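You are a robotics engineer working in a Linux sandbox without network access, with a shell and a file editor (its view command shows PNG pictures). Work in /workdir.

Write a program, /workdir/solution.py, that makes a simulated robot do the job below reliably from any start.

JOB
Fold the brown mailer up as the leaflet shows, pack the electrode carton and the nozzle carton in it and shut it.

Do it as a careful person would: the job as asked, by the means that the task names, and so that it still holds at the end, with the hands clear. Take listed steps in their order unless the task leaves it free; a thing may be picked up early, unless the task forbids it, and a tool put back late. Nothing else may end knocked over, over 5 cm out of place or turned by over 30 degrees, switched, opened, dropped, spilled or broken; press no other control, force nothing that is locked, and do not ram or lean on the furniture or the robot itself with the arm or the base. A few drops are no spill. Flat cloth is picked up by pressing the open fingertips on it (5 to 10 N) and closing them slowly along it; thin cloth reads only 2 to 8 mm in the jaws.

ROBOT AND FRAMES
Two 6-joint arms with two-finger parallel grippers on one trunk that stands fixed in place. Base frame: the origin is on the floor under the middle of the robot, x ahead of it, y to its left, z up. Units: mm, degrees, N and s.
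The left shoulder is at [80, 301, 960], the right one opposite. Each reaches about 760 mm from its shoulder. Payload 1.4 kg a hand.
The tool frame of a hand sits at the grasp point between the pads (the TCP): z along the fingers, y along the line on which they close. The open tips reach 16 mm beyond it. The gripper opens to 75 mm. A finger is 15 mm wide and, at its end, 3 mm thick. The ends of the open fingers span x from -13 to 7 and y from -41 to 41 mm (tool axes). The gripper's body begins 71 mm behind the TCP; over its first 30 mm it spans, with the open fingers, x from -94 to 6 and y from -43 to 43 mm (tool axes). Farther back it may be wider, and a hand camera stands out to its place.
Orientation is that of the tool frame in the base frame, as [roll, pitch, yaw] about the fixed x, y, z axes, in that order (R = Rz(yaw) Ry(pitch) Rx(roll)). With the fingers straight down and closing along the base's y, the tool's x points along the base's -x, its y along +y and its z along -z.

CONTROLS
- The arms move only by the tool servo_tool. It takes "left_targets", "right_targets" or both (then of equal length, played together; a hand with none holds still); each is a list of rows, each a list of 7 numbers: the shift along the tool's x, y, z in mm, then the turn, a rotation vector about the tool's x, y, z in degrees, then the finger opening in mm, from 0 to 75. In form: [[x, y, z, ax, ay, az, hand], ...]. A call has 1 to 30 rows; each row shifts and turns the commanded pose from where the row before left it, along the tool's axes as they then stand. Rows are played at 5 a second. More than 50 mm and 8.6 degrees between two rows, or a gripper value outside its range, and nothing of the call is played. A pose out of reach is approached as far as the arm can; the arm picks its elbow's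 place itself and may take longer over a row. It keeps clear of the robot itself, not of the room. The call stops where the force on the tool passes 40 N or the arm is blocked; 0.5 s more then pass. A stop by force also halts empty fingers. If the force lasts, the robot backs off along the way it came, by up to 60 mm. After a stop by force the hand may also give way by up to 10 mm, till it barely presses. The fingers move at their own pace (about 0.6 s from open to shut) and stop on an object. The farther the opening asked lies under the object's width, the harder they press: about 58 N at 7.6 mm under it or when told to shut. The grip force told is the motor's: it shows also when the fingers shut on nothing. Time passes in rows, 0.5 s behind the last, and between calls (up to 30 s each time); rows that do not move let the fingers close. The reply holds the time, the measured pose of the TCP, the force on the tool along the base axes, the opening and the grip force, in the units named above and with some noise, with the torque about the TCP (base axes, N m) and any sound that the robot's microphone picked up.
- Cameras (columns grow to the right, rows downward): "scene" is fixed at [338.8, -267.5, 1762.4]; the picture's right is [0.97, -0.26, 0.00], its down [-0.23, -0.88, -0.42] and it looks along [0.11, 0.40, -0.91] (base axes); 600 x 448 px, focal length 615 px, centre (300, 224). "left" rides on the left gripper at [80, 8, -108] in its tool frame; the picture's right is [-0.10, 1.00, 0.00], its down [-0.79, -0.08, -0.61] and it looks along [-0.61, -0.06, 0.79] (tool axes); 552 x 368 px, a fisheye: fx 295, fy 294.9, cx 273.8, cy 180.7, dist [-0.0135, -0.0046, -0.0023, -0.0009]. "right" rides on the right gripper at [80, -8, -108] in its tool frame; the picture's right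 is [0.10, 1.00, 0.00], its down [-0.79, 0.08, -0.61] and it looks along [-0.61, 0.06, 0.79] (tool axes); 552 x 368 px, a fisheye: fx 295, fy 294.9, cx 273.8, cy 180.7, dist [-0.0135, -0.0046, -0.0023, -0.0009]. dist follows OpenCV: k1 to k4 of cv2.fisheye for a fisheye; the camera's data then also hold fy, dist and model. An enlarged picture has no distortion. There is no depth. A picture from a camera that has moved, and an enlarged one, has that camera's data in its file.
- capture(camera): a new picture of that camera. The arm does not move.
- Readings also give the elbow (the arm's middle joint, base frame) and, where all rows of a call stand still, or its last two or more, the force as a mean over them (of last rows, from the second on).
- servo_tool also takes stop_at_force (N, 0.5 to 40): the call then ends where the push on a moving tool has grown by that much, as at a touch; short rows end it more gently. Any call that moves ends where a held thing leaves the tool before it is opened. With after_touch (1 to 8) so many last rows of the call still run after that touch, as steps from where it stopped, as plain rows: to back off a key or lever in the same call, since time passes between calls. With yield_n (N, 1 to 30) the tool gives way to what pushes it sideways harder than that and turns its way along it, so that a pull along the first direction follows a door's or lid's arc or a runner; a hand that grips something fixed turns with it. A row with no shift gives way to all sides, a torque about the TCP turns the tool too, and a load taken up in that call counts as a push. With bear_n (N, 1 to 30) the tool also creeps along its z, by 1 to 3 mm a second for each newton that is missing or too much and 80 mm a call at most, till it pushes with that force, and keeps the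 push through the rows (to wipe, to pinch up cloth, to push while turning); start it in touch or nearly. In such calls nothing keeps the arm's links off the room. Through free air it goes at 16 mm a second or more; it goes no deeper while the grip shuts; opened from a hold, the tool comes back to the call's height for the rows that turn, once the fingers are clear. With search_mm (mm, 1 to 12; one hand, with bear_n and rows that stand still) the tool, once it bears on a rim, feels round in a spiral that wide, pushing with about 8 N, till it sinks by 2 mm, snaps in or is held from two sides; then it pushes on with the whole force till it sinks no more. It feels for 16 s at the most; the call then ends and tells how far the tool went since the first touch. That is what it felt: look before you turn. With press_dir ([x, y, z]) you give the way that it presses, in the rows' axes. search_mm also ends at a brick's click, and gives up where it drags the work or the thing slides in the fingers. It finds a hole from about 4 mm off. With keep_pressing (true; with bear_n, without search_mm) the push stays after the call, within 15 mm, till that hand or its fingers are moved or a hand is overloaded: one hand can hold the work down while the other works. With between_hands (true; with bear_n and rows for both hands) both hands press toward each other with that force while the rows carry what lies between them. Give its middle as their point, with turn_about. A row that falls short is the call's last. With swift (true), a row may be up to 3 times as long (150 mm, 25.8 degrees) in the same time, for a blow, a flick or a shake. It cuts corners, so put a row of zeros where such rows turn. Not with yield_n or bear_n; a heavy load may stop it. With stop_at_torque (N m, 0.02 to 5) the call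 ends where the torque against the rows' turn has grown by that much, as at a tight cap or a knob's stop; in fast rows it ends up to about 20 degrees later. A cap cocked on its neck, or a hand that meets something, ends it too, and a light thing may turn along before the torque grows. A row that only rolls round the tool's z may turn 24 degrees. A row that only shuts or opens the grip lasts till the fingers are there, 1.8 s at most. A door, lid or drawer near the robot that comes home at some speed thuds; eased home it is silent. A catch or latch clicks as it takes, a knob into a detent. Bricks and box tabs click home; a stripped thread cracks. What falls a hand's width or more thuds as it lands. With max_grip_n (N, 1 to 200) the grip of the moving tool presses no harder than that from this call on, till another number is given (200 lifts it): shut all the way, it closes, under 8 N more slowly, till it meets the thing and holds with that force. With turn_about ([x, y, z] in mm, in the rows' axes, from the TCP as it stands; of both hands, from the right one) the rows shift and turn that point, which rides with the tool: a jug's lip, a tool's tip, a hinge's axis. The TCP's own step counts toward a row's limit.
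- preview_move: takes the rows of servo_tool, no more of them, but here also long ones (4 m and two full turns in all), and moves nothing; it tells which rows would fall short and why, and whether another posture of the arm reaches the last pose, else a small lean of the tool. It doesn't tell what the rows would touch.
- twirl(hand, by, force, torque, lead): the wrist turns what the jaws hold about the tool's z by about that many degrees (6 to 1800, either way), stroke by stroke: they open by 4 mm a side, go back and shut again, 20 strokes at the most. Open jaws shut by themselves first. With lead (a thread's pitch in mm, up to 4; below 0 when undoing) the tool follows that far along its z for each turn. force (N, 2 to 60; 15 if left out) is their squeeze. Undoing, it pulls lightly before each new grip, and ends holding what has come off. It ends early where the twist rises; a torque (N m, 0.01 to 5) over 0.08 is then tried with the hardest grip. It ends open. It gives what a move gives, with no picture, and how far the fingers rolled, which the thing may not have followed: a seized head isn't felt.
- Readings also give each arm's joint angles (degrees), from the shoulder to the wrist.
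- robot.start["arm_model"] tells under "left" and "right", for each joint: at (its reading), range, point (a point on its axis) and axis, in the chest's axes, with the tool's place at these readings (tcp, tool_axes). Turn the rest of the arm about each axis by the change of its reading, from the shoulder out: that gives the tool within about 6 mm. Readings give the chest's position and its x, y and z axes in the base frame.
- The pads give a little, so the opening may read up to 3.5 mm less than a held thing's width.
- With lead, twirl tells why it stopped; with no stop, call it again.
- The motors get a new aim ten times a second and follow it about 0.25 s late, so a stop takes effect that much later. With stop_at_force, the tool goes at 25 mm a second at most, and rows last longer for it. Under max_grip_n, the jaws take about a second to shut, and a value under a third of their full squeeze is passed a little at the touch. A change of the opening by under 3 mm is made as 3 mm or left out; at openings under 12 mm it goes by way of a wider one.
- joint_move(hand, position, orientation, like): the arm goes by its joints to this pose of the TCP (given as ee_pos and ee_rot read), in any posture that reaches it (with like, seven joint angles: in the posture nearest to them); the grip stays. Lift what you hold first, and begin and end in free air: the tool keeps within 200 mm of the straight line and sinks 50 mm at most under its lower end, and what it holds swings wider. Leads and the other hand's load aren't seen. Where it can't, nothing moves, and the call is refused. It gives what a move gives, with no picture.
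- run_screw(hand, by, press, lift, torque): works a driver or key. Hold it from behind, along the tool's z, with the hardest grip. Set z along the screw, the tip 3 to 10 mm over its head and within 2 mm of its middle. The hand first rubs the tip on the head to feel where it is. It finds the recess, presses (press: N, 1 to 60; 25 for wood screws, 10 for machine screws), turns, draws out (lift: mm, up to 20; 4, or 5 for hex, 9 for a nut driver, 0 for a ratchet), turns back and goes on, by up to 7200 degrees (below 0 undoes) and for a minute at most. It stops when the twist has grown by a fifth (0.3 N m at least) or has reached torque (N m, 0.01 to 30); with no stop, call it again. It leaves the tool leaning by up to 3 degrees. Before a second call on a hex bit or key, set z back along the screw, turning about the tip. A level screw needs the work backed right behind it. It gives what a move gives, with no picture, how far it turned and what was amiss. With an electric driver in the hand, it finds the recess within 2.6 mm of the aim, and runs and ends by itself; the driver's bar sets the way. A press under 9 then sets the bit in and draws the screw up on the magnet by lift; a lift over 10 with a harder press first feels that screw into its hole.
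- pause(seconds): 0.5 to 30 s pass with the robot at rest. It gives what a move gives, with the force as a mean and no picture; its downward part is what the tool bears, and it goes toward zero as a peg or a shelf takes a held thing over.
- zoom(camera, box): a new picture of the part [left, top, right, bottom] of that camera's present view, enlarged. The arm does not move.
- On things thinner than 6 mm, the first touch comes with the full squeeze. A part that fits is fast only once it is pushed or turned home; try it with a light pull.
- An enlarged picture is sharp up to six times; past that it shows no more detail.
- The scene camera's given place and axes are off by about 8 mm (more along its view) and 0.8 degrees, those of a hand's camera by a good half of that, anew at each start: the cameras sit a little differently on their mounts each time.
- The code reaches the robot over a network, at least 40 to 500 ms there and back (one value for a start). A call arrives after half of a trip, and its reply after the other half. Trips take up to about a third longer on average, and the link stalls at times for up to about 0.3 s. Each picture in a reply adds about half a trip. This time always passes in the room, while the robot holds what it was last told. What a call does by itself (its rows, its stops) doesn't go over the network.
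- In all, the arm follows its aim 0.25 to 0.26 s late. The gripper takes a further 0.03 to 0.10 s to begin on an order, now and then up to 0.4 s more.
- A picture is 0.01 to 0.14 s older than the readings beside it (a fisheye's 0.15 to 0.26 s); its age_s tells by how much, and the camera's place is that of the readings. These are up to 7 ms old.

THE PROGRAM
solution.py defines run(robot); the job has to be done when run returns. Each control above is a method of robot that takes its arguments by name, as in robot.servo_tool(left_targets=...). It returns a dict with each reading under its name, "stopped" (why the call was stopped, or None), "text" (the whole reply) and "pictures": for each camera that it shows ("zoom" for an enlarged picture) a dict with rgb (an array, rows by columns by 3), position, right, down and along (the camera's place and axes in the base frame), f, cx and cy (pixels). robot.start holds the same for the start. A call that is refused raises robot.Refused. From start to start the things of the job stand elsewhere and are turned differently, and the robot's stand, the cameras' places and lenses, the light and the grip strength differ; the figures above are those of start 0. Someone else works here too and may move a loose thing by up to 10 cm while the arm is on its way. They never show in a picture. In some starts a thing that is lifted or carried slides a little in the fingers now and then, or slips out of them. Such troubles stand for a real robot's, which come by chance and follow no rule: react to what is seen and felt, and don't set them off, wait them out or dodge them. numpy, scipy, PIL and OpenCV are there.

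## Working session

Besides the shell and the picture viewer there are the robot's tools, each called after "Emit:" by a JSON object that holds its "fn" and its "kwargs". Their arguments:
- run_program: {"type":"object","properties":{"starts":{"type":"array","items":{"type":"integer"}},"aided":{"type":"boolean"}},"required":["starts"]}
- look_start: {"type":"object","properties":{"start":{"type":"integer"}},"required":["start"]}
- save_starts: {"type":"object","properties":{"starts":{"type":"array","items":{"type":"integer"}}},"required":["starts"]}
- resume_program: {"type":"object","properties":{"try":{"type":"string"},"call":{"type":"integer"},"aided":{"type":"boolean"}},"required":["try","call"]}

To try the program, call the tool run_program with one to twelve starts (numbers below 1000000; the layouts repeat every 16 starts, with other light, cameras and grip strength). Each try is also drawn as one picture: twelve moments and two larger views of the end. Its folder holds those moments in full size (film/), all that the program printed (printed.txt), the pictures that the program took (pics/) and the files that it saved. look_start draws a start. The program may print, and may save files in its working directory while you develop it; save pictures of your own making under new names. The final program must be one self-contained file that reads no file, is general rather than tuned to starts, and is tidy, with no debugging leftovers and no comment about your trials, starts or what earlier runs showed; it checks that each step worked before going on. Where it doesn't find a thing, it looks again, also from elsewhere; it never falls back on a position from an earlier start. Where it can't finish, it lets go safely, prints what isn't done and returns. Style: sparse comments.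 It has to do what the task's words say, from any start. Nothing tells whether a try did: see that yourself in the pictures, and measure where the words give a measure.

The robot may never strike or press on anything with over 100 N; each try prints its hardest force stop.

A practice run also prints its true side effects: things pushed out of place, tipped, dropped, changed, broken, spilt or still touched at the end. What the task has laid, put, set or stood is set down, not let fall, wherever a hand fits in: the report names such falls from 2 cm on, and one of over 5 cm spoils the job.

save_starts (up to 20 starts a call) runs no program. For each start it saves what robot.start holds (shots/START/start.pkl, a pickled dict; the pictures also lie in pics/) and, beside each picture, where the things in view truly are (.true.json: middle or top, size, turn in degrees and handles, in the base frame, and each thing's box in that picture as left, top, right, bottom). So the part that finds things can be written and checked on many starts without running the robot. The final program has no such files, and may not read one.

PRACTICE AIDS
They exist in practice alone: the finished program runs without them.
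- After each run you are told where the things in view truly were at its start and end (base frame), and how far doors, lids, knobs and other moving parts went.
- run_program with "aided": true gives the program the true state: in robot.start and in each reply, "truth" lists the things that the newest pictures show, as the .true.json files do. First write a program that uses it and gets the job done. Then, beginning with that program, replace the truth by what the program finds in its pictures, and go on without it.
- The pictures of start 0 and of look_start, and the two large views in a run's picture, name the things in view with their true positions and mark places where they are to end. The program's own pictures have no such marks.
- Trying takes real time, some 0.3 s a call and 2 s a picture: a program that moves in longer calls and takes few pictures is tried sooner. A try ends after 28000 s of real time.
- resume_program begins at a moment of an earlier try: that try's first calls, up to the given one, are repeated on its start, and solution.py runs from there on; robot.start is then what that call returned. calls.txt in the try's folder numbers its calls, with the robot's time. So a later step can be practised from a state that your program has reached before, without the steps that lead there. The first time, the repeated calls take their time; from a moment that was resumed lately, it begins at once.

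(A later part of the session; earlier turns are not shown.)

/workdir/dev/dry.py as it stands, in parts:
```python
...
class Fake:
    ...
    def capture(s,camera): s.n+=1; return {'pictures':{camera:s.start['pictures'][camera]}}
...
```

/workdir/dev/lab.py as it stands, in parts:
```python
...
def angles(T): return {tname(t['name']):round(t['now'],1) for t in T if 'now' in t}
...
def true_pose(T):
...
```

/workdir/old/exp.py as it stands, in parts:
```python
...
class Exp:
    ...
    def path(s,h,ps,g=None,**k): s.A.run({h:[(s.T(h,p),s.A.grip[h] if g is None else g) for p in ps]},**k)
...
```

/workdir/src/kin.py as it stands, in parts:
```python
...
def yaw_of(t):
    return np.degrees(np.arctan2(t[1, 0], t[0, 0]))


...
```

```bash
cd /workdir && ls runs/095_start108; ls runs/095_start108/pics | tr '\n' ' '; cat runs/095_start108/printed.txt; grep -n -i "stop" runs/095_start108/calls.txt | head; wc -l runs/095_start108/calls.txt; head -5 runs/095_start108/calls.txt
```

```text
calls.txt
film
film.png
pics
printed.txt
solution.py
000_left.json 000_left.png 000_right.json 000_right.png 000_scene.json 000_scene.png 003_scene.json 003_scene.png 004_scene.json 004_scene.png 005_zoom.json 005_zoom.png 008_left.json 008_left.png 010_left.json 010_left.png 013_left.json 013_left.png 015_left.json 015_left.png 019_right.json 019_right.png 022_right.json 022_right.png 024_right.json 024_right.png 027_right.json 027_right.png 029_zoom.json 029_zoom.png 030_scene.json 030_scene.png 031_scene.json 031_scene.png 034_left.json 034_left.png 036_left.json 036_left.png 046_right.json 046_right.png 048_right.json 048_right.png 056_zoom.json 056_zoom.png 073_zoom.json 073_zoom.png 074_left.json 074_left.png 075_right.json 075_right.png 088_zoom.json 088_zoom.png 089_left.json 089_left.png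 090_right.json 090_right.png 103_zoom.json 103_zoom.png 104_left.json 104_left.png 105_right.json 105_right.png 118_zoom.json 118_zoom.png 119_left.json 119_left.png 120_right.json 120_right.png 124_zoom.json 124_zoom.png 126_left.json 126_left.png 128_left.json 128_left.png 131_left.json 131_left.png 133_left.json 133_left.png 135_left.json 135_left.png 139_right.json 139_right.png 141_right.json 141_right.png 144_right.json 144_right.png 146_right.json 146_right.png 148_right.json 148_right.png 151_zoom.json 151_zoom.png 162_zoom.json 162_zoom.png 163_right.json 163_right.png 176_zoom.json 176_zoom.png 177_left.json 177_left.png 194_zoom.json 194_zoom.png 195_right.json 195_right.png 209_zoom.json 209_zoom.png 210_left.json 210_left.png 224_zoom.json 224_zoom.png 227_left.json 227_left.png 239_zoom.json 239_zoom.png 240_right.json 240_right.png 249_zoom.json 249_zoom.png 250_right.json 250_right.png 260_zoom.json 260_zoom.png 261_left.json 261_left.png 267_zoom.json 267_zoom.png 268_left.json 268_left.png 279_zoom.json 279_zoom.png 280_left.json 280_left.png 287_zoom.json 287_zoom.png 288_left.json 288_left.png 330_zoom.json 330_zoom.png 332_left.json 332_left.png 336_right.json 336_right.png 390_zoom.json 390_zoom.png 392_right.json 392_right.png 396_zoom.json 396_zoom.png 398_left.json 398_left.png 401_right.json 401_right.png 471_zoom.json 471_zoom.png 473_right.json 473_right.png 477_zoom.json 477_zoom.png 479_left.json 479_left.png 482_right.json 482_right.png 559_zoom.json 559_zoom.png 561_right.json 561_right.png 565_zoom.json 565_zoom.png 567_left.json 567_left.png 570_right.json 570_right.png Looking again: a hand has met something in its way.
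Looking again: the card has sprung back.
Looking again: the card has sprung back.
Looking again: the card has sprung back.
Giving up: the card has sprung back. Not done: the left side wall, the left tab, the right side wall, the right tab, packing the electrode carton, packing the nozzle carton, the right wing, the left wing and the tuck flap, shutting the lid.
517 runs/095_start108/calls.txt
1 1.6 s servo_tool
2 3.2 s servo_tool
3 3.3 s capture
4 3.6 s capture
5 5.2 s zoom
```

```bash
cd /workdir && sed -n 262,305p src/fold.py; cat src/rig.py
```

```text
            if rig.clicks or rig.width(hand) < 7.4:
                break
            rig.move(hand, [at(85, 6, 0)] + [at(85, 6, 12)] * 2 + [at(84, 32, 12)], step=8); self.show('again', hand)
            if rig.clicks:
                # A tab that catches only as the fingers let go is not all the way home yet.
                rig.clicks = 0
                break
        self.folds.update({f'{hand} {name}': angle for name, angle in LOCKED.items()}, front=89, back=89)
        rig.move(hand, [at(85, self.where(hand)[2] + 3, rig.arms[hand].grip, 2)], step=5, hold=1)
        rig.move(hand, [at(85, self.where(hand)[2] + 1, 26)], hold=2, max_grip_n=200); self.show('open', hand)
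        self.let_go(hand, (0, -28, 66)); self.show('away', hand)

    def press_ridge(self, s):
        """If the double wall's tab has not clicked, the fingertips, set across the wall's top, press it home."""
        rig, hand, axes = self.rig, END[s], slanted(-Y, 12, s * X)

        def at(z, press=0.0):
            return self.way(axes, (82.5 * s, -8, z), 0, force=-press * UP)

        if not rig.clicks:
            self.park()
            self.approach(hand, at(68), back=(0, 0, 12))
            rig.move(hand, [at(68)], hold=1)
            extra = rig.settle({hand: at(68)}, within=1.5)[hand]; self.show('over', hand)
            for press in (8, 14, 20):
                if not rig.clicks:
                    rig.move(hand, [at(61, press).shifted(extra)], step=4, hold=4); self.show('ridge', hand)
            self.let_go(hand); self.show('off', hand)
            self.look([END[-s]], BOX_SIGHT)
        rig.clicks = 0

    def put_in(self, name, y, height, lean, clear=0.0):
        """Sets a carton down lengthwise on the mailer's floor."""
        rig, (_, (_, width), hand) = self.rig, CARTONS[name]
        held = frame(slanted(X, 0, -SIDE[hand] * X, 10), (0, 0, height)) @ frame(None, -np.array(TIPS))
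        start, _ = self.pick(name, [held])
        before = self.pose
        self.look(moved=12, least=0.5)
        if np.linalg.norm(before[:3, 3] - self.pose[:3, 3]) < 6:
            self.pose = before
        goal = self.pose @ frame(rot(X, lean), (0, y, CARD + clear + width / 2 * abs(sin(lean))))

        def over(pose, z, grip, press=0.0):
            return Way(frame(None, z * UP) @ pose @ held, grip, -press * UP)
from shapes import *
import contextlib
import re

STIFFNESS = np.array([240, 240, 240, 22, 20, 15.0])
SWEEP = np.array([7, 7, 6, 4, 3.5, 1.8])
OTHER = {'left': 'right', 'right': 'left'}
FINGERS_DOWN = np.diag([-1, 1, -1.0])
PARK = {hand: frame(rot(UP, 25 * s) @ FINGERS_DOWN, (215, 510 * s, 950)) for hand, s in SIDE.items()}


class Trouble(Exception):
    pass


class Way:
    """A pose of the tool, its opening, and the force that it is to exert at a point."""

    def __init__(self, pose, grip, force=None, at=None):
        self.pose, self.grip, self.force = pose, float(np.clip(grip, 0, 75)), force
        self.at = pose[:3, 3] if at is None else at

    def shifted(self, by):
        return Way(frame(None, by) @ self.pose, self.grip, self.force, self.at + by)


def sag(hand, q):
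    """How far the joints give, unseen by their motors, under the hand's weight."""
    torque = -9.81 * jacobian(hand, q, apply(fk(hand, q), (-35, 0, -105)))[2]
    return torque * (0, 0.1, 0.1, 0.2, 0.2, 0) + np.tanh(10 * torque) * (0, 0, 0, 0.08, 0.08, 0)


def base_error(errors):
    return frame(None, (400, 0, TABLE)) @ twist(errors[6:12]) @ frame(None, (-400, 0, -TABLE))


class Arm:
    """Maps between an arm's readings and where it truly is. errors: of its joints, its base, its camera's mount and lens."""

    def __init__(self, hand, start):
        self.hand, self.errors = hand, np.zeros(21)
        self.command, self.grip = read_pose(start, hand), float(start[hand + '_grip_width'])
        self.unsure = False

    def sagged(self, reading):
        q = ik(self.hand, reading)[0]
        return q + sag(self.hand, q)

    def true(self, reading):
        return base_error(self.errors) @ fk(self.hand, self.sagged(reading) + self.errors[:6])

    def joints_for(self, way):
        q = ik(self.hand, inv(base_error(self.errors)) @ way.pose)[0]
        if way.force is not None:
            q = q + np.degrees(jacobian(self.hand, q, way.at)[:3].T @ way.force / STIFFNESS)
        return q - self.errors[:6] - sag(self.hand, q - self.errors[:6])

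    def margin(self, way):
        return min(ik(self.hand, way.pose)[1] + 2, joint_margin(self.joints_for(way)))

    def in_reach(self, way):
        """The way, turned a little about its point if the joints' limits call for that."""
        for k in range(8):
            if self.margin(way) > 1:
                if k: log('TURNED', self.hand, 1.5 * k)
                return way
            way = max((Way(about(way.at, axis, 1.5) @ way.pose, way.grip, way.force, way.at) for axis in BALL), key=self.margin)
        raise Trouble(f'the {self.hand} hand cannot reach {way.at.round()}')


class Rig:
    def __init__(self, robot):
        self.robot, self.last = robot, robot.start
        self.arms = {hand: Arm(hand, robot.start) for hand in HANDS}
        self.things = np.zeros((0, 3))
        self.clicks = 0
        self.random = np.random.default_rng(0)

    def pose(self, hand):
        return self.arms[hand].true(read_pose(self.last, hand))

    def width(self, hand):
        return self.last[hand + '_grip_width']

    def squeeze(self, hand):
        return self.last[hand + '_grasp_force']

    def force(self, hand):
        return np.array(self.last.get(hand + '_mean force', self.last[hand + '_ft_force']), float)

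    def resync(self, hand):
        """The command is the measured pose plus the joints' deflection under the measured load."""
        reading = read_pose(self.last, hand)
        q = ik(hand, reading)[0]
        load = np.r_[self.last[hand + '_ft_force'], self.last[hand + '_wrist_torque']] * bool(self.last['stopped'])
        self.arms[hand].command = fk(hand, q - np.degrees(jacobian(hand, q, reading[:3, 3]).T @ load / STIFFNESS))
        self.arms[hand].unsure = True

    def play(self, tracks, **options):
        """tracks: for each hand one (commanded pose, opening) a row. Returns the row at which something left the fingers, if any."""
        for first in range(0, len(next(iter(tracks.values()))), 30):
            rows = {}
            for hand, track in tracks.items():
                poses, grips = zip(*track[first:first + 30])
                steps = [untwist(inv(a) @ b).round(4).tolist() for a, b in zip((self.arms[hand].command, *poses), poses)]
                rows[hand + '_targets'] = [[*step, grip] for step, grip in zip(steps, grips)]
            try:
                self.last = self.robot.servo_tool(**rows, **options)
            except self.robot.Refused as refusal:
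                raise Trouble(f'a move was refused ({refusal})')
            self.clicks += 'click' in str(self.last.get('heard'))
            for hand, track in tracks.items():
                self.arms[hand].command, self.arms[hand].grip = track[:first + 30][-1]
            for hand in HANDS:
                if self.last['stopped'] or f'{hand} hand out of reach' in self.last['text']:
                    log('INTERRUPTED', self.last['stopped'], [(k, v) for k, v in self.last.items() if 'reach' in k])
                    self.resync(hand)
            if 'held thing left' in str(self.last['stopped']):
                return first + int((re.findall(r'row (\d+)', self.last['stopped']) or [1])[0])
            if self.last['stopped']:
                raise Trouble('a hand has met something in its way')

    def together(self, ways, step=12.0, turn=6.0, hold=0, carrying=False, **options):
        """Straight moves through the ways given for one hand or, in step, for both."""
        tracks, ends = {hand: [(self.arms[hand].command, 0)] for hand in ways}, [0]
        for stage in zip(*ways.values()):
            goals = {}
            for hand, way in zip(ways, stage):
                arm = self.arms[hand]
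                goals[hand] = (tracks[hand][-1][0], fk(hand, arm.joints_for(arm.in_reach(way))), way.grip)
            moves = np.array([untwist(inv(a) @ b) for a, b, _ in goals.values()]).reshape(-1, 2, 3)
            n = int((np.linalg.norm(moves, axis=2) / (step, turn)).max()) + 1
            for hand, (a, b, grip) in goals.items():
                tracks[hand] += [(between(a, b, (i + 1) / n), grip) for i in range(n)]
            ends.append(ends[-1] + n)
        row = self.play({hand: track[1:] + track[-1:] * hold for hand, track in tracks.items()}, **options)
        if row and not carrying:
            done = np.searchsorted(ends[1:-1], row)
            self.together({hand: track[done:] for hand, track in ways.items()}, step, turn, hold, **options)

    def move(self, hand, ways, **options):
        self.together({hand: ways}, **options)

    def miss(self, hand, way):
        return way.at - apply(self.pose(hand) @ inv(way.pose), way.at)

    def follow(self, ways, extra=None, **options):
        """Moves through ways that are shifted by extra, and returns the shift that would have done better."""
        extra = extra or {hand: np.zeros(3) for hand in ways}
        self.together({hand: [way.shifted(extra[hand]) for way in track] for hand, track in ways.items()}, hold=1, **options)
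        return {hand: np.clip(extra[hand] + 0.7 * self.miss(hand, track[-1]), -12, 12) for hand, track in ways.items()}

    def settle(self, ways, axes=(1, 1, 1), within=2.0, tries=3):
        """Makes up for the joints' friction until the hands' working points are where these ways put them."""
        extra = {hand: np.zeros(3) for hand in ways}
        for _ in range(tries):
            errors = {hand: self.miss(hand, way) * axes for hand, way in ways.items()}
            if max(map(np.linalg.norm, errors.values())) < within:
                break
            for hand in ways:
                extra[hand] += np.clip(0.8 * errors[hand], -10, 10)
            self.together({hand: [way.shifted(extra[hand])] for hand, way in ways.items()}, hold=1)
        return extra

    def ease(self, ways):
        """How far a pose of both hands is from the joints' limits, the shelf and the other arm."""
        q = {hand: ik(hand, way.pose)[0] for hand, way in ways.items()}
        apart = arm_gap('left', q['left'], 75, arm_points('right', q['right'], 75)) if len(q) > 1 else np.inf
        return min(apart, *(min(self.arms[hand].margin(way) * 2, arm_gap(hand, q[hand], 75, SHELF)) for hand, way in ways.items()))

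    def obstacles(self, hand):
        other = OTHER[hand]
        q = ik(other, self.pose(other))[0]
        return np.concatenate([self.things, SHELF, arm_points(other, q, self.width(other), 12)])

    def clearance(self, hand, q, grip, points):
        return min(arm_gap(hand, q, grip, points), height_over_table(hand, q, grip))

    def route(self, hand, start, goal, grip, room=16.0):
        """Joint angles to pass on a free way, or None. Near its ends the way may be as tight as they are."""
        points = self.obstacles(hand)
        probes = hand_corners(hand, grip)[::5]
        ends = [(apply(fk(hand, q), probes), self.clearance(hand, q, grip, points) - 2) for q in (start, goal)]

        def clear(q):
            at = apply(fk(hand, q), probes)
            need = min(room, *(gap + 0.12 * np.linalg.norm(at - end, axis=1).max() for end, gap in ends))
            return self.clearance(hand, q, grip, points) >= need

        def free(a, b):
            n = int(abs(b - a) @ SWEEP / 20) + 2
            return all(clear(a + (b - a) * f) for f in sorted(np.arange(1, n + 1) / n, key=lambda f: (f * 2.618) % 1))

        def nearest(tree, q):
            return min(tree, key=lambda path: abs(path[-1] - q) @ SWEEP)

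        trees = [[[start]], [[goal]]]
        path = [start, goal] if free(start, goal) else None
        for attempt in range(0 if path else 700):
            grown, other = trees[attempt % 2], trees[1 - attempt % 2]
            branch = grown[-self.random.integers(1, min(len(grown), 12) + 1)] if attempt % 3 else grown[0]
            pose = fk(hand, branch[-1])
            shift = self.random.normal(25 * UP - 25 * pose[:3, 2], 35) * self.random.uniform(0.4, 1.8)
            aimed = between(pose, fk(hand, other[0][0]), self.random.uniform(0, 0.5) ** 2)
            q, margin = ik(hand, frame(None, shift) @ aimed @ twist(np.r_[0, 0, 0, self.random.normal(0, 7, 3)]))
            if margin > 3 and free(branch[-1], q):
                grown.append(branch + [q])
                link = nearest(other, q)
                if free(q, link[-1]):
                    path = (grown[-1] + link[::-1])[::1 - 2 * (attempt % 2)]
                    break
        if path is None:
            return None
        stations = [0]
        while stations[-1] < len(path) - 1:
            i = stations[-1]
            stations.append(next(k for k in range(len(path) - 1, i, -1) if k == i + 1 or free(path[i], path[k])))
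        return [path[i] for i in stations[1:]]

    def travel(self, hand, pose, grip=None, hold=1):
        arm = self.arms[hand]
        way = arm.in_reach(Way(pose, arm.grip if grip is None else grip))
        if way.grip < arm.grip - 10:
            self.play({hand: [(arm.command, way.grip)]})
        start, goal = ik(hand, self.pose(hand))[0], ik(hand, way.pose)[0]
        stations = self.route(hand, start, goal, max(way.grip, arm.grip))
        if stations is None:
            raise Trouble(f'the {hand} hand has no free way to {pose[:3, 3].round()}')
        q, track = ik(hand, arm.command)[0], []
        for station in stations:
            target = arm.joints_for(Way(fk(hand, station), 0))
            for n in range(1, 80):
                poses = [fk(hand, q + (target - q) * i / n) for i in range(n + 1)]
                steps = np.array([untwist(inv(a) @ b) for a, b in zip(poses, poses[1:])])
                if (np.linalg.norm(steps.reshape(-1, 2, 3), axis=2) < (42, 8.3)).all():
                    break
            track += [(p, way.grip) for p in poses[1:]]
            q = target
        self.play({hand: track + track[-1:] * hold})
        miss = np.linalg.norm(read_pose(self.last, hand)[:3, 3] - track[-1][0][:3, 3])
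        if miss > 20:
            log('DRIFT', hand, miss)
            self.resync(hand)
            raise Trouble(f'the {hand} hand has not got to {pose[:3, 3].round()}')

    def park(self, hand):
        if np.linalg.norm(self.pose(hand)[:3, 3] - PARK[hand][:3, 3]) > 20:
            self.travel(hand, PARK[hand])
        arm = self.arms[hand]
        if arm.unsure:
            # Rows are relative, so a command that was only estimated after a stop is made known again by an absolute move.
            with contextlib.suppress(self.robot.Refused):
                self.last = self.robot.joint_move(hand=hand, position=arm.command[:3, 3].tolist(), like=self.last[hand + '_joint angles'],
                                                  orientation=Ro.from_matrix(arm.command[:3, :3]).as_euler('xyz', degrees=True).tolist())
                arm.unsure = False
```

```bash
cd /workdir && cat src/bench.py
```

```text
from eyes import *
import itertools

X, Y = np.array([1.0, 0, 0]), np.array([0, 1.0, 0])
TIPS = (0.5, 0, TIP)
MIDDLE = np.array([0, 70, 0.0])
DRAG_SPOTS = np.array(mirrored([(55, -85), (108, -75), (60, 0), (118, -30), (118, 30), (185, 0), (108, 75), (55, 80),
                                (55, 135), (55, 185)]), float)
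CARTONS = {'electrode': ('blue', (118, 38), 'left'), 'nozzle': ('yellow', (80, 36), 'right')}
# Where the left hand looks from: azimuth and size of its lean, azimuth of its camera, tilt, fingertips' height.
FIRST_SIGHTS = ((90, 0, 180, 0, 170), (180, 0, 180, 30, 130), (180, 20, 90, 40, 90), (90, 55, 180, 0, 80))
MORE_SIGHTS = ((90, 28, 180, 22, 130), (90, 45, 180, 10, 60), (100, 42, 225, 0, 100), (180, 0, 180, 10, 110), (180, 0, 90, 8, 150))
BOX_SIGHT, TOP_SIGHT, END_SIGHT = (90, 20, 150, 20, 130), (180, 10, 90, -10, 110), (180, 20, 90, 38, 70)


def sin(deg):
    return np.sin(np.radians(deg))


def cos(deg):
    return np.cos(np.radians(deg))


def slanted(toward, lean, camera, tilt=0.0):
    """Tool axes: fingers down, the hand tilted toward its camera's side, then leant toward another."""
    upright = aim(-cos(tilt) * UP - sin(tilt) * unit(camera), unit(camera))
    return rot(unit(np.cross(UP, toward)), lean) @ upright


def heading(azimuth, s=1):
    return np.array([s * cos(azimuth), sin(azimuth), 0])


def stance(azimuth, lean, camera, s=1):
    """Tool axes of a hand that leans toward one azimuth with its camera toward another; s = -1 mirrors them."""
    return slanted(heading(azimuth, s), lean, heading(camera, s))


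def raised(way, height, grip):
    return Way(frame(None, height * UP) @ way.pose, grip)


def carton_points(name, pose):
    half = np.divide(CARTONS[name][1], 2)
    return apply(pose, shell(-half[0], half[0], -half[1], half[1], 0, CARTON_HEIGHT, 12))


def crowding(points, others, room):
    """How many of the others lie within this room of the points, seen from above."""
    return (cKDTree(points[:, :2]).query(others[:, :2], distance_upper_bound=room)[0] < room).sum()


class Bench:
    """Keeps track of what is on the table and lays it out. Points are in the mailer's frame unless told otherwise."""

    def __init__(self, rig):
        self.rig, self.eyes = rig, Eyes(rig)
        self.pose, self.folds, self.checked, self.cartons, self.ready = None, {}, {}, {}, set()
        self.fixtures, self.edge = np.zeros((0, 3)), None

    def way(self, axes, point, grip, offset=TIPS, force=None):
        """The point `offset` of the tool at a point, exerting a force there."""
        pose = self.pose @ frame(axes, np.asarray(point, float) - axes @ offset)
        return Way(pose, grip, None if force is None else self.pose[:3, :3] @ force, apply(self.pose, point))

    def where(self, hand, offset=TIPS):
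        return apply(inv(self.pose) @ self.rig.pose(hand), offset)

    def others(self):
        return np.concatenate([self.fixtures] + [carton_points(*item) for item in self.cartons.items()])

    def refresh(self):
        self.rig.things = np.concatenate([self.others()] + ([] if self.pose is None else [mailer_points(self.pose, self.folds)]))

    def park(self, *hands):
        self.refresh()
        for hand in hands or HANDS:
            self.rig.park(hand)

    def approach(self, hand, way, back=(0, 0, 25)):
        self.refresh()
        self.rig.travel(hand, frame(None, self.pose[:3, :3] @ back) @ way.pose, way.grip)

    def behind(self, name, folds, spot, axes, gap=0.0, push=0.0, grip=0.0):
        """The shut fingertips against a panel's outer face, at a spot in the flat blank's coordinates."""
        panel = panel_frames(np.eye(4), {**self.folds, **folds})[name]
        normal = panel[:3, 2]
        reach = (block(-4.5, 5.5, -3, 3, -1, 0) @ axes.T @ normal).max()
        return self.way(axes, apply(panel, (*spot, 0)) - (reach + gap) * normal, grip, force=push * normal)

    def hold_down(self, hand, spot, axes, brace=0 * UP, press=22, grip=0):
        point = np.array([*spot, CARD + 3 * abs(axes[2, 1])])
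        away = np.linalg.norm(self.where(hand) - point)
        if away < 12 and self.rig.force(hand)[2] > 0.7 * press:
            return
        if away > 60:
            self.approach(hand, self.way(axes, point, grip))
        self.rig.move(hand, [self.way(axes, point + 6 * UP, grip), self.way(axes, point, grip, force=brace - 0.8 * press * UP)], step=10, hold=1)
        self.show('hold', hand)
        asked = 0.8 * press
        for _ in range(3):
            missing = press - self.rig.force(hand)[2]
            if abs(missing) < 3:
                break
            asked += missing
            self.rig.move(hand, [self.way(axes, point, grip, force=brace - asked * UP)], hold=2); self.show('hold', hand)

    def let_go(self, hand, shift=(0, 0, 30)):
        pose, grip = self.rig.pose(hand), self.rig.arms[hand].grip
        self.rig.move(hand, [Way(frame(None, s) @ pose, grip) for s in (6 * UP, self.pose[:3, :3] @ shift)], step=20)

    def peer(self, hand, target, azimuth, lean, camera, tilt, height):
        """A view from a hand's camera, aimed as nearly at a point on the table as the arm allows, or None."""
        rig, s = self.rig, SIDE[hand]
        axes = slanted(heading(s * azimuth), lean, heading(s * camera), tilt)
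        eye, ray = axes @ (80, 0, -124) + height * UP, axes @ (-sin(24), 0, cos(24))
        self.refresh()
        for dx, dy in sorted(itertools.product(range(-120, 121, 30), range(-70, 141, 35)), key=lambda d: np.hypot(*d)):
            tips = np.maximum(target, (300, -900, 0)) + (dx, dy * s, 0) + ray * eye[2] / ray[2] - eye + height * UP
            pose = frame(axes, tips - axes @ TIPS)
            if tips[0] > 190 and rig.ease({hand: Way(pose, 75)}) > 22 and arm_gap(hand, ik(hand, pose)[0], 75, rig.obstacles(hand)) > 30:
                rig.travel(hand, pose, 75, hold=3)
                return self.eyes.take(hand)

    def roam(self, hands, target):
        """Views of a place with one hand after the other brought near it, which stays there if the caller has seen enough."""
        for hand in hands:
            for sight in (MORE_SIGHTS[-1], *FIRST_SIGHTS[:3]):
                view = self.peer(hand, target, *sight)
                if view:
                    yield view
                    yield self.eyes.take('scene')
            self.park(hand)

    def find_blank(self):
        self.pose = None
        self.park()
        for view in itertools.chain([self.eyes.take('scene')], self.roam(HANDS, np.array([370, 0, TABLE]))):
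            pose, share, seen = find_blank(view)
            if share > max(0.35, 0.7 * seen):
                self.pose = pose
                self.park()
                return
        raise Trouble('the flat mailer is not to be seen')

    def blank_moved(self, before):
        """Whether the scene camera shows the blank elsewhere than in an earlier view."""
        fits = [Fit([self.eyes.renewed(view)], self.pose, {}, (20, 20, 0.1, 0.1, 0.1, 4), {}).search().refine()
                for view in (before, self.eyes.take('scene', mailer_points(self.pose, {})))]
        return np.linalg.norm(fits[0].x - fits[1].x) > 2 or fits[1].support() < fits[0].support() - 0.3

    def survey(self, sights):
        """All cameras look at the flat blank, which tells how they and the arms are off. Returns their views."""
        eyes = self.eyes
        for _ in range(3):
            earlier, enough = list(eyes.sights), True
            self.park()
            eyes.new_blank(self.pose)
            views = [eyes.take('scene', mailer_points(self.pose, {}))]
            eyes.learn(views[0])
            for hand in HANDS:
                own = []
                for sight in sights:
                    view = self.peer(hand, apply(eyes.blank(), MIDDLE), *sight)
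                    own += [view] * bool(view and eyes.learn(view))
                if len(own) > 2:
                    eyes.learn_tips(own)
                views, enough = views + own, enough and len(own) > 2
                self.park(hand)
            self.pose = eyes.blank()
            if not self.blank_moved(views[0]):
                if enough:
                    return [eyes.renewed(view) for view in views]
                sights = FIRST_SIGHTS + MORE_SIGHTS
            else:
                eyes.sights = earlier
                eyes.solve()
            self.find_blank()
        raise Trouble('the hand cameras do not show the flat mailer well enough')

    def views(self, hands, sight, moved):
        """The scene camera's view of the mailer and those of some hands, as they stand or sent to look."""
        if sight:
            self.park()
        points = mailer_points(self.pose, self.folds)[::8]
        views = [self.eyes.take('scene', np.concatenate([points + shift for shift in 2 * moved * BALL * (1, 1, 0)]))]
        for hand in hands:
            if sight:
                self.park()
            views.append(self.peer(hand, apply(self.pose, (0, 15, 0)), *sight) if sight else self.eyes.take(hand))
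        return [view for view in views if view]

    def look(self, hands=(), sight=None, moved=4.0, loose=(), least=0.6):
        """Finds the mailer anew. Of the folds seen, it takes over the loose ones and those that are far from what was meant."""
        fit = fit_mailer(self.views(hands, sight, moved), self.pose, self.folds, self.checked, moved, dict(loose))
        if fit.support() < least:
            raise Trouble('the mailer does not look as it should')
        pose, seen = fit.state()
        self.pose = planar(*pose[:2, 3], yaw_of(pose))
        self.folds.update({name: angle for name, angle in seen.items() if name in loose or abs(angle - self.folds[name]) > 10})
        self.checked = dict(self.folds)
        return fit

    def withdraw(self):
        """Sets down or lets go of what the hands hold, and parks them. A shut hand, which may hold the mailer down, leaves last."""
        rig = self.rig
        for hand in sorted(HANDS, key=rig.width, reverse=True):
            if np.linalg.norm(rig.pose(hand)[:3, 3] - PARK[hand][:3, 3]) > 20:
                with contextlib.suppress(Trouble):
                    if rig.squeeze(hand) > 8 and rig.width(hand) > 25:
                        rig.move(hand, [raised(Way(rig.pose(hand), 0), TABLE + 20 - rig.pose(hand)[2, 3], 0)], stop_at_force=12)
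                with contextlib.suppress(Trouble):
                    pose, astride = rig.pose(hand), rig.width(hand) > 1.5
                    way = Way(pose, rig.width(hand) + 18 * astride)
                    clear = raised(Way(pose @ frame(None, (0, 0, -40)), 0), 20, way.grip)
                    rig.move(hand, [way], hold=2, max_grip_n=200)
                    rig.move(hand, [clear, Way(clear.pose, 75 * astride)], hold=3)
        for hand in HANDS:
            with contextlib.suppress(Trouble):
                self.park(hand)
        self.park()

    def regain(self):
        """Clears the view and seeks the mailer over a wide area, from several sides."""
        for sight, moved in ((BOX_SIGHT, 25), (FIRST_SIGHTS[0], 50), (TOP_SIGHT, 70)):
            with contextlib.suppress(Trouble):
                self.withdraw()
                self.look(HANDS, sight, moved)
                self.park()
                return
        self.withdraw()
        self.look(HANDS, BOX_SIGHT, 25, least=0.45)
        self.park()

    def spot_carton(self, name, view, near=(430, 0, TABLE), reach=540):
        colour, size, _ = CARTONS[name]
        pose, score = find_carton(view, colour, size, np.array(near, float), reach)
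        pose, score = find_carton(view, colour, size, pose[:3, 3], 20)
        if score > 0.62:
            self.cartons[name] = pose
        return score > 0.62

    def find_carton(self, name):
        hand = CARTONS[name][2]
        self.cartons.pop(name, None)
        for view in itertools.chain([self.eyes.take('scene')], *(self.roam([h], np.array([420, 300 * SIDE[h], TABLE])) for h in (hand, OTHER[hand]))):
            if self.spot_carton(name, view):
                return
        raise Trouble(f'the {name} carton is not to be seen')

    def take_stock(self):
        view = self.eyes.take('scene')
        for name in CARTONS:
            self.spot_carton(name, view)
        known = [mailer_points(self.pose, self.folds)] + [carton_points(*item) for item in self.cartons.items()]
        self.fixtures = find_obstacles(view, np.concatenate(known))

    def pick(self, name, holds):
        """Takes a carton across its width by the first of these holds (tool poses in its frame) that is within easy reach."""
        rig, hand = self.rig, CARTONS[name][2]

        def merit(option):
            ways = [raised(Way(option[0] @ option[1], 0), z, 62) for z in (0, 60)]
            q = ik(hand, ways[0].pose)[0]
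            room = min(24, *(rig.ease({hand: way}) for way in ways), 2 * arm_gap(hand, q, 62, self.fixtures))
            return room - 0.01 * abs(q[5]) - np.clip(0.5 * (8 - arm_gap(hand, q, 62, tall)), 0, max(0, room - 4))

        for _ in range(6):
            if name not in self.cartons:
                self.find_carton(name)
            self.refresh()
            tall = rig.things[rig.things[:, 2] > TABLE + 20]
            options = [(self.cartons[name] @ planar(0, 0, turn, 0), held) for held in holds for turn in (0, 180)]
            pose, held = options[np.argmax([merit(option) - 1.5 * (k // 2) for k, option in enumerate(options)])]
            if merit((pose, held)) < 2:
                raise Trouble(f'the {name} carton is out of reach')
            rig.travel(hand, raised(Way(pose @ held, 0), 60, 0).pose, 70, hold=2)
            if not self.spot_carton(name, self.eyes.take(hand), pose[:3, 3], 130):
                self.park(hand)
                self.find_carton(name)
                continue
            off = inv(pose) @ self.cartons[name]
            if np.linalg.norm(off[:3, 3]) > 25 or abs(wrap(yaw_of(off), 180)) > 20:
                continue
            pose = pose @ planar(*off[:2, 3], wrap(yaw_of(off), 180), 0)
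            way = Way(pose @ held, 64)
            rig.move(hand, [raised(way, 25, 64), way], hold=1); self.show('at', hand)
            still_there = self.spot_carton(name, self.eyes.take(hand), pose[:3, 3], 130)
            still_there &= np.linalg.norm((self.cartons[name] - pose)[:2, 3]) < 15
            if still_there and rig.pose(hand)[2, 3] < way.pose[2, 3] + 7 and rig.force(hand)[2] < 10:
                rig.move(hand, [raised(way, 0, 0)], hold=4, max_grip_n=25); self.show('grip', hand)
                if self.holds(name):
                    return pose, held
                rig.move(hand, [way], hold=3, max_grip_n=200)
            rig.move(hand, [raised(way, 25, 64), raised(way, 60, 70)])
        raise Trouble(f'the {name} carton cannot be gripped')

    def holds(self, name):
        _, (_, width), hand = CARTONS[name]
        return abs(self.rig.width(hand) - width) < 5

    def bear(self, name, ways, **options):
        self.cartons.pop(name, None)
        self.rig.move(CARTONS[name][2], ways, hold=1, carrying=True, **options)
        if not self.holds(name):
            raise Trouble(f'the {name} carton has slipped out')

    def set_aside(self, name):
        """Puts a carton where it is out of the folding hands' way."""
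        rig, hand = self.rig, CARTONS[name][2]
        holds = [frame(slanted(Y, lean, -X, tilt), (0, 0, 5 + abs(lean) / 2)) @ frame(None, -np.array(TIPS)) for lean, tilt in
                 ((0, 0), (0, 14), (0, -14), (0, 26), (0, -26), (7, 14), (-7, 14), (12, 26), (-12, 26), (12, -14), (-12, -14))]
        taken = np.r_[mailer_points(self.pose, self.folds), self.fixtures[self.fixtures[:, 2] == TABLE]]
        places = [planar(max(400, self.edge + 85) + dx, y * SIDE[hand], 0) for y in (388, 410, 435) for dx in (0, 60)]
        place = min(places, key=lambda pose: crowding(carton_points(name, pose), taken, 22))
        start, held = self.pick(name, holds)
        ends = [Way(pose @ held, 0) for pose in (start, place, place @ planar(0, 0, 180, 0))]
        end = max(ends[1:], key=lambda way: min(rig.ease({hand: Way(between(ends[0].pose, way.pose, f), 0)}) for f in (0.5, 1))
                  - 0.1 * abs(yaw_of(inv(ends[0].pose) @ way.pose)))
        self.bear(name, [raised(ends[0], 17, 0), raised(end, 17, 0), raised(end, 1, 0)], step=25); self.show('put', hand)
        rig.move(hand, [raised(end, 1, 62)], hold=2, max_grip_n=200)
        rig.move(hand, [raised(end, 65, 62)], step=25)
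        self.cartons[name] = place
        self.ready.add(name)
        self.park(hand)

    def drag_ways(self, spot, axes, poses, height=0.0, press=0.0):
        points = np.array([apply(pose, (*spot, CARD + 1 + height)) for pose in poses])
        steps = np.diff(points, axis=0, prepend=points[:1])
        drag = 0.6 * steps / (np.linalg.norm(steps, axis=1, keepdims=True) + 0.3)
        return [Way(frame(axes, p - axes @ TIPS), 0, press * (d - UP), p) for p, d in zip(points, drag)]

    def drag_holds(self, path):
        """For each hand a spot on the blank and tool axes that serve all along a path, or None."""
        rig = self.rig

        def choices(hand):
            for spot in DRAG_SPOTS:
                track = np.array([apply(pose, (*spot, 0)) for pose in path])
                if track[:, 0].min() > self.edge + 22:
                    for tilt in (-5, 12, -18):
                        axes = slanted(SIDE[hand] * Y, 10, -X, tilt)
                        if all(rig.ease({hand: way}) > 20 and arm_gap(hand, ik(hand, way.pose)[0], 0, self.fixtures) > 10
                               for way in self.drag_ways(spot, axes, path[::4])):
                            yield spot, axes, track[:, 1]
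                            break

        pairs = [(min((left[2] - right[2]).min(), 170) - 0.2 * abs(np.linalg.norm(left[0] - right[0]) - 230)
                  - 0.15 * np.linalg.norm(left[0] + right[0]), {'left': left[:2], 'right': right[:2]})
                 for left, right in itertools.product(*map(choices, HANDS))]
        score, holds = max(pairs, key=lambda pair: pair[0], default=(0, None))
        return holds if score > 90 else None

    def drag(self, path, holds):
        """Both hands bear on the flat blank, far apart, and draw it over the table."""
        rig = self.rig

        def both(poses, lift, bearing=1):
            return {hand: [way.shifted(extra[hand]) for way in self.drag_ways(spot, axes, poses, lift, bearing * press[hand])]
                    for hand, (spot, axes) in holds.items()}

        travel = {hand: np.linalg.norm(apply(path[-1] - path[0], (*spot, 0))) for hand, (spot, _) in holds.items()}
        press = {hand: 3 + 8 * travel[hand] / max(travel.values()) for hand in HANDS}
        extra = {hand: np.zeros(3) for hand in HANDS}
        self.refresh()
        for hand in sorted(HANDS, key=lambda h: abs(rig.pose(h)[1, 3] - both(path[:1], 0)[OTHER[h]][0].at[1])):
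            rig.travel(hand, both(path[:1], 25, 0)[hand][0].pose, 0)
        rig.together(both(path[:1], 0), step=9, hold=1); self.show('down', 'left'); self.show('down', 'right')
        holds = {hand: (self.where(hand)[:2], axes) for hand, (_, axes) in holds.items()}
        for stage in (slice(0, 1), slice(1, 3), slice(3, 5), slice(5, 7), slice(7, 9), slice(8, 9)):
            for hand in HANDS:
                extra[hand][2] += np.clip((rig.force(hand)[2] - press[hand] - 1) / 3, -2, 5)
            ways = {hand: track[stage] for hand, track in both(path, 0).items()}
            rig.together(ways, step=10)
            for hand in HANDS:
                miss = rig.miss(hand, ways[hand][-1].shifted(-extra[hand]))
                extra[hand][:2] = np.clip(extra[hand] + 0.5 * miss, -12, 12)[:2]
        self.pose = path[-1]; self.show('slid', 'left'); self.show('slid', 'right')
        rig.together({hand: [Way(frame(None, z * UP) @ rig.pose(hand), 0) for z in (-2, 5, 60)] for hand in HANDS}, step=14)

    def lay_out(self):
        """Brings the blank to lie with its lid to the left, where both hands reach behind its long walls."""
        self.look(moved=10)
        low = self.others()[self.others()[:, 2] < TABLE + 5]

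        def crowded(pose):
            return crowding(mailer_points(pose, {}), low, 8)

        best = np.clip(self.edge + 130, 335, 395)
        goal = min((planar(x, -40, 0) for x in np.arange(best, 315, -8)), key=crowded)
        for _ in range(9):
            turn = -yaw_of(self.pose)
            if abs(turn) < 5 and np.linalg.norm(self.pose[:3, 3] - goal[:3, 3]) < 14:
                self.survey(MORE_SIGHTS)
                return
            options, start = [], apply(self.pose, MIDDLE)
            for share, reach, back in itertools.product((1, 0.6, 0.3, 0), (1, 0.5), (0, 15, 35, 60)):
                step = share * turn / np.ceil(abs(turn) / 52 + 0.01)
                middle = start + reach * (apply(goal, MIDDLE) - start) - back * X
                path = [planar(*(start + f * (middle - start))[:2], f * step - turn) @ frame(None, -MIDDLE) for f in np.linspace(0, 1, 9)]
                left = abs(turn - step) + 0.15 * np.linalg.norm(apply(goal, MIDDLE) - middle)
                options.append((left + 4 * sum(map(crowded, path[1:])), path))
            for _, path in sorted(options, key=lambda option: option[0]):
                holds = self.drag_holds(path)
                if holds:
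                    break
            else:
                break
            self.drag(path, holds)
            self.look(HANDS, moved=14)
        raise Trouble('the flat mailer cannot be brought into place')

    def get_bearings(self):
        self.find_blank()
        self.take_stock()
        views = self.survey(FIRST_SIGHTS)
        self.edge = find_edge(views + [self.eyes.take('scene')], self.pose)
        self.take_stock()
```

```bash
cd /workdir && sed -n 255,345p runs/095_start108/calls.txt | tr '\n' ';'; echo; cat mont.py | head -30
```

```text
255 516.1 s servo_tool;256 518.4 s servo_tool;257 522.0 s servo_tool;258 523.2 s servo_tool;259 524.4 s servo_tool;260 527.2 s servo_tool;261 528.4 s servo_tool;262 530.6 s servo_tool;263 531.8 s servo_tool;264 534.0 s servo_tool;265 535.2 s servo_tool;266 537.4 s servo_tool;267 538.6 s servo_tool;268 540.8 s servo_tool;269 542.0 s servo_tool;270 544.1 s servo_tool;271 545.3 s servo_tool;272 547.5 s servo_tool;273 548.7 s servo_tool;274 550.9 s servo_tool;275 554.5 s servo_tool;276 555.7 s servo_tool;277 556.7 s servo_tool;278 557.9 s servo_tool;279 559.3 s servo_tool;280 561.9 s servo_tool;281 563.1 s servo_tool;282 565.5 s servo_tool;283 569.7 s servo_tool;284 570.5 s joint_move;285 574.9 s servo_tool;286 575.7 s joint_move;287 575.8 s zoom;288 579.8 s servo_tool;289 579.9 s capture;290 583.5 s servo_tool;291 587.2 s servo_tool;292 587.3 s capture;293 595.9 s servo_tool;294 597.1 s servo_tool;295 602.0 s servo_tool;296 604.0 s servo_tool;297 605.4 s servo_tool;298 609.0 s servo_tool;299 612.4 s servo_tool;300 615.2 s servo_tool;301 617.5 s servo_tool;302 618.9 s servo_tool;303 620.1 s servo_tool;304 622.3 s servo_tool;305 623.6 s servo_tool;306 625.9 s servo_tool;307 629.4 s servo_tool;308 630.6 s servo_tool;309 631.6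 s servo_tool;310 634.2 s servo_tool;311 635.4 s servo_tool;312 637.8 s servo_tool;313 639.0 s servo_tool;314 641.2 s servo_tool;315 642.6 s servo_tool;316 644.8 s servo_tool;317 646.2 s servo_tool;318 648.4 s servo_tool;319 652.0 s servo_tool;320 653.2 s servo_tool;321 654.2 s servo_tool;322 655.1 s servo_tool;323 656.1 s servo_tool;324 658.7 s servo_tool;325 659.9 s servo_tool;326 662.2 s servo_tool;327 663.6 s servo_tool;328 666.0 s servo_tool;329 667.4 s servo_tool;330 669.5 s servo_tool;331 673.1 s servo_tool;332 674.3 s servo_tool;333 675.3 s servo_tool;334 676.3 s servo_tool;335 677.3 s servo_tool;336 679.9 s servo_tool;337 681.4 s servo_tool;338 682.6 s servo_tool;339 684.2 s servo_tool;340 688.0 s servo_tool;341 689.8 s servo_tool;342 694.1 s servo_tool;343 694.2 s zoom;344 698.0 s servo_tool;345 698.1 s capture;
import cv2,sys,glob,numpy as np
def mont(files,out,cols=3,scale=1.0,label=True):
    a=[]
    for f in files:
        im=cv2.imread(f) if isinstance(f,str) else f
        if scale!=1: im=cv2.resize(im,None,fx=scale,fy=scale,interpolation=cv2.INTER_AREA if scale<1 else cv2.INTER_CUBIC)
        if label and isinstance(f,str): cv2.putText(im,f.split('/')[-1][:-4],(3,14),0,.5,(0,0,255),1)
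        a.append(im)
    h=max(i.shape[0] for i in a); w=max(i.shape[1] for i in a)
    rows=(len(a)+cols-1)//cols
    M=np.zeros((rows*h,cols*w,3),'u1')
    for k,i in enumerate(a): M[k//cols*h:k//cols*h+i.shape[0],k%cols*w:k%cols*w+i.shape[1]]=i
    cv2.imwrite(out,M)
if __name__=='__main__':
    cols=int(sys.argv[1]); scale=float(sys.argv[2]); mont(sys.argv[3:],'/workdir/v/m.png',cols,scale)
```

View /workdir/runs/095_start108/film.png

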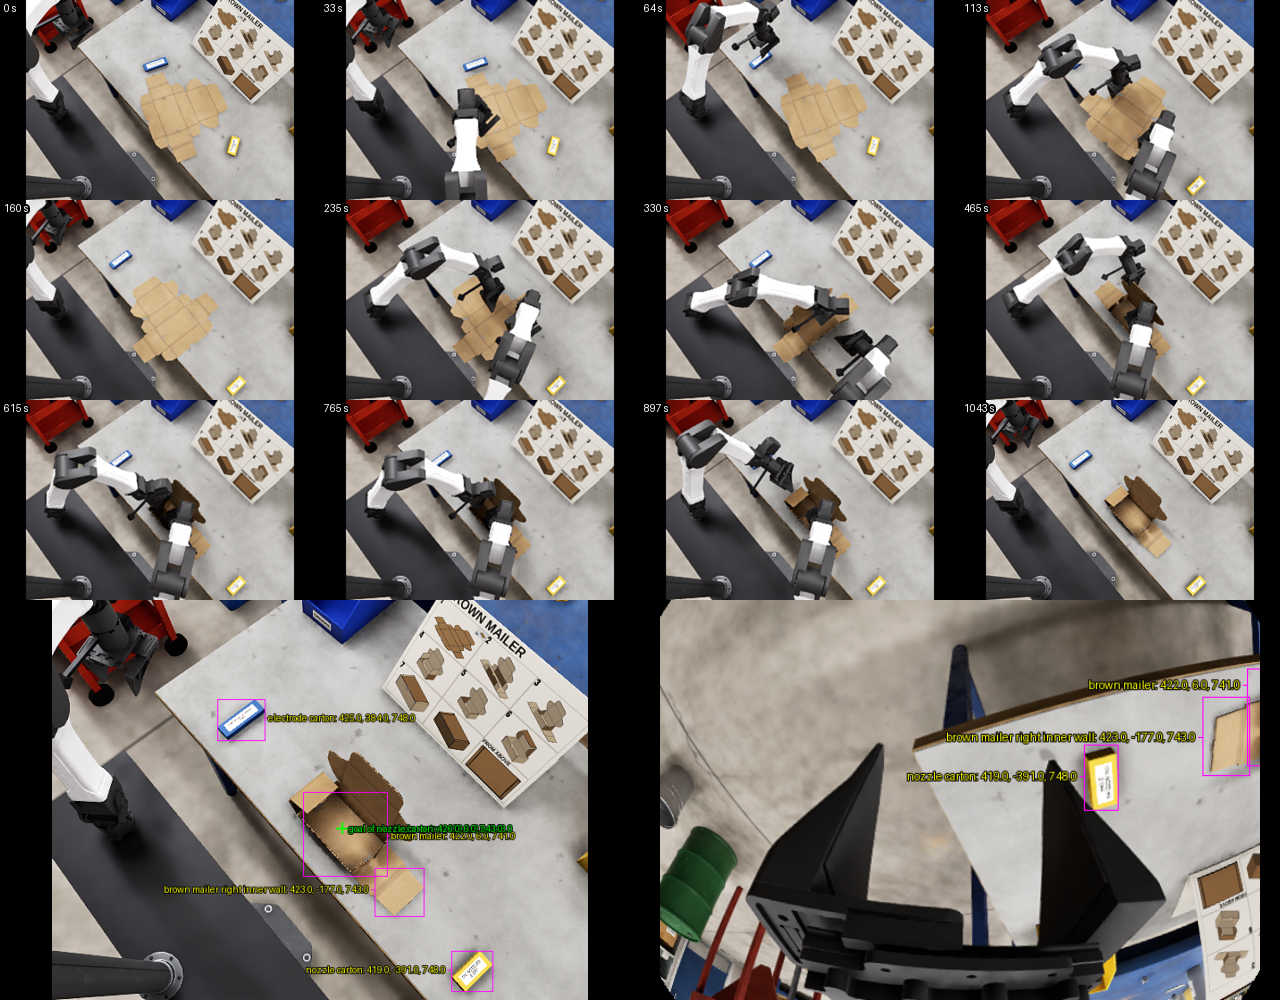

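```bash
cd /workdir && sed -n 205,256p runs/095_start108/calls.txt | tr '\n' ';'; cat > solution.py <<'E'
import sys; sys.path.insert(0,'/workdir/dev')
from lab import *
def run(robot):
    T={}
    for r in [robot.start]+[robot.capture(camera=c) for c in ('scene','left','right')]:
        T.update({t['name']:t for t in r.get('truth',[])})
    print(angles(T.values())); print(true_pose(list(T.values()))[:2,3], yaw_of(true_pose(list(T.values()))))
    print({k:v for k,v in robot.start.items() if k.startswith(('left_','right_')) and 'joint' not in k and 'elbow' not in k})
E
cat dev/locks.py; python3 dev/locks.py 094 | head -60
```

```text
205 407.4 s servo_tool;206 409.1 s servo_tool;207 411.1 s servo_tool;208 412.2 s servo_tool;209 413.9 s servo_tool;210 418.0 s servo_tool;211 418.1 s zoom;212 418.2 s capture;213 423.5 s servo_tool;214 425.5 s servo_tool;215 426.6 s servo_tool;216 430.4 s servo_tool;217 437.1 s servo_tool;218 439.6 s servo_tool;219 441.8 s servo_tool;220 443.0 s servo_tool;221 443.1 s zoom;222 443.3 s capture;223 445.4 s servo_tool;224 452.1 s servo_tool;225 454.2 s servo_tool;226 456.2 s servo_tool;227 457.4 s servo_tool;228 457.5 s zoom;229 457.7 s capture;230 461.6 s servo_tool;231 464.2 s servo_tool;232 465.3 s servo_tool;233 466.6 s servo_tool;234 471.2 s servo_tool;235 473.0 s servo_tool;236 475.2 s servo_tool;237 480.2 s servo_tool;238 482.2 s servo_tool;239 482.3 s zoom;240 482.5 s capture;241 483.9 s servo_tool;242 485.8 s servo_tool;243 488.0 s servo_tool;244 493.0 s servo_tool;245 495.0 s servo_tool;246 495.1 s zoom;247 495.2 s capture;248 496.8 s servo_tool;249 499.9 s servo_tool;250 501.7 s servo_tool;251 508.4 s servo_tool;252 511.7 s servo_tool;253 513.5 s servo_tool;254 514.9 s servo_tool;255 516.1 s servo_tool;256 518.4 s servo_tool;import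 sys; sys.path.insert(0,'/workdir/dev')
from st import *
import re
for d in sorted(glob.glob('/workdir/runs/*_start*')):
    run,st=map(int,re.findall(r'(\d+)_start(\d+)',d)[0])
    if run<int(sys.argv[1]) or not os.path.exists(d+'/states.pkl') or not os.path.exists(d+'/log.txt'): continue
    L=[l.split() for l in open(d+'/log.txt') if re.match(r'\d+ (rolled|deep|pinch|press|again|open) ',l)]
    if not L: continue
    S=states(run,st); out=None
    for l in L:
        s=S.get(int(l[0]))
        if not s: continue
        A=angles(s['last']['truth']); h='left' if l[2]=='l' else 'right'; g=lambda k:A.get(k,-1)
        if l[1]=='rolled': out=['%d %d %s f%.0f b%.0f %.0f/%.0f'%(run,st,l[2],g('front'),g('back'),g(h+' top'),g(h+' inner'))]
        elif out is None: continue
        elif l[1]=='deep': out.append('d%.0f/%.0f'%(g(h+' top'),g(h+' inner')))
        elif l[1]=='open': print(*out); out=None
        else: out.append({'pinch':'P%d:'%s['last'][h+'_grasp_force'],'press':'','again':'A'}[l[1]]+'%.0f'%g(h+' top')+'!'*('click' in str(s['last'].get('heard'))))
94 100 l f82 b87 85/50 d88/74 P16:69 82!
94 100 r f89 b89 99/32 d99/59 P35:70 P24:70 75 78 81!
94 101 l f83 b88 89/46 d91/70 P17:69 82!
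94 101 r f89 b89 99/32 d99/60 P30:81! P25:82
94 102 l f84 b91 92/42 d94/66 P20:72 82!
94 102 r f89 b89 100/31 d99/60 P17:70 82!
94 103 l f84 b91 92/45 d93/68 P18:68 82!
94 103 r f89 b89 99/34 d92/67 P16:69 82!
94 104 l f83 b90 88/45 d90/69 P36:70 P27:70 P26:70 72 74 78 A79! P35:79 P28:79 P27:79 P27:79 P16:79
94 104 r f89 b89 100/33 d99/59 P37:69 P26:70 73 75 78 81!
94 105 l f83 b90 85/52 d88/72 P35:69 P27:70 P19:70 81!
94 105 r f89 b89 100/33 d99/59 P31:71 P16:77 83!
94 106 l f83 b88 88/46 d91/68 P30:69 P32:69 P20:72 79 82!
94 106 r f89 b88 99/33 d99/60 P32:81! P20:82
94 107 l f83 b90 85/51 d89/70 P38:69 P31:70 P32:71 P24:70 76 81!
94 107 r f89 b89 100/33 d99/59 P36:70 P26:70 78 81!
94 96 l f81 b90 72/62 d76/84 P38:68 P31:69 P16:68 75 77 79 A77! P34:77 P28:76 P27:76 P26:75
94 96 r f89 b89 100/34 d99/59 P21:68 80 81!
94 97 l f83 b90 85/51 d82/78 P30:70 P23:70 78 80!
94 97 r f89 b89 99/33 d98/62 P16:70 82!
94 98 l f82 b88 83/52 d88/72 P24:70 77 80!
94 98 r f89 b88 99/34 d99/59 P35:70 P27:70 P25:70 80!
94 99 l f82 b87 78/55 d83/77 P16:69 82!
94 99 r f88 b88 100/34 d98/61 P25:70 74 77 81!
```

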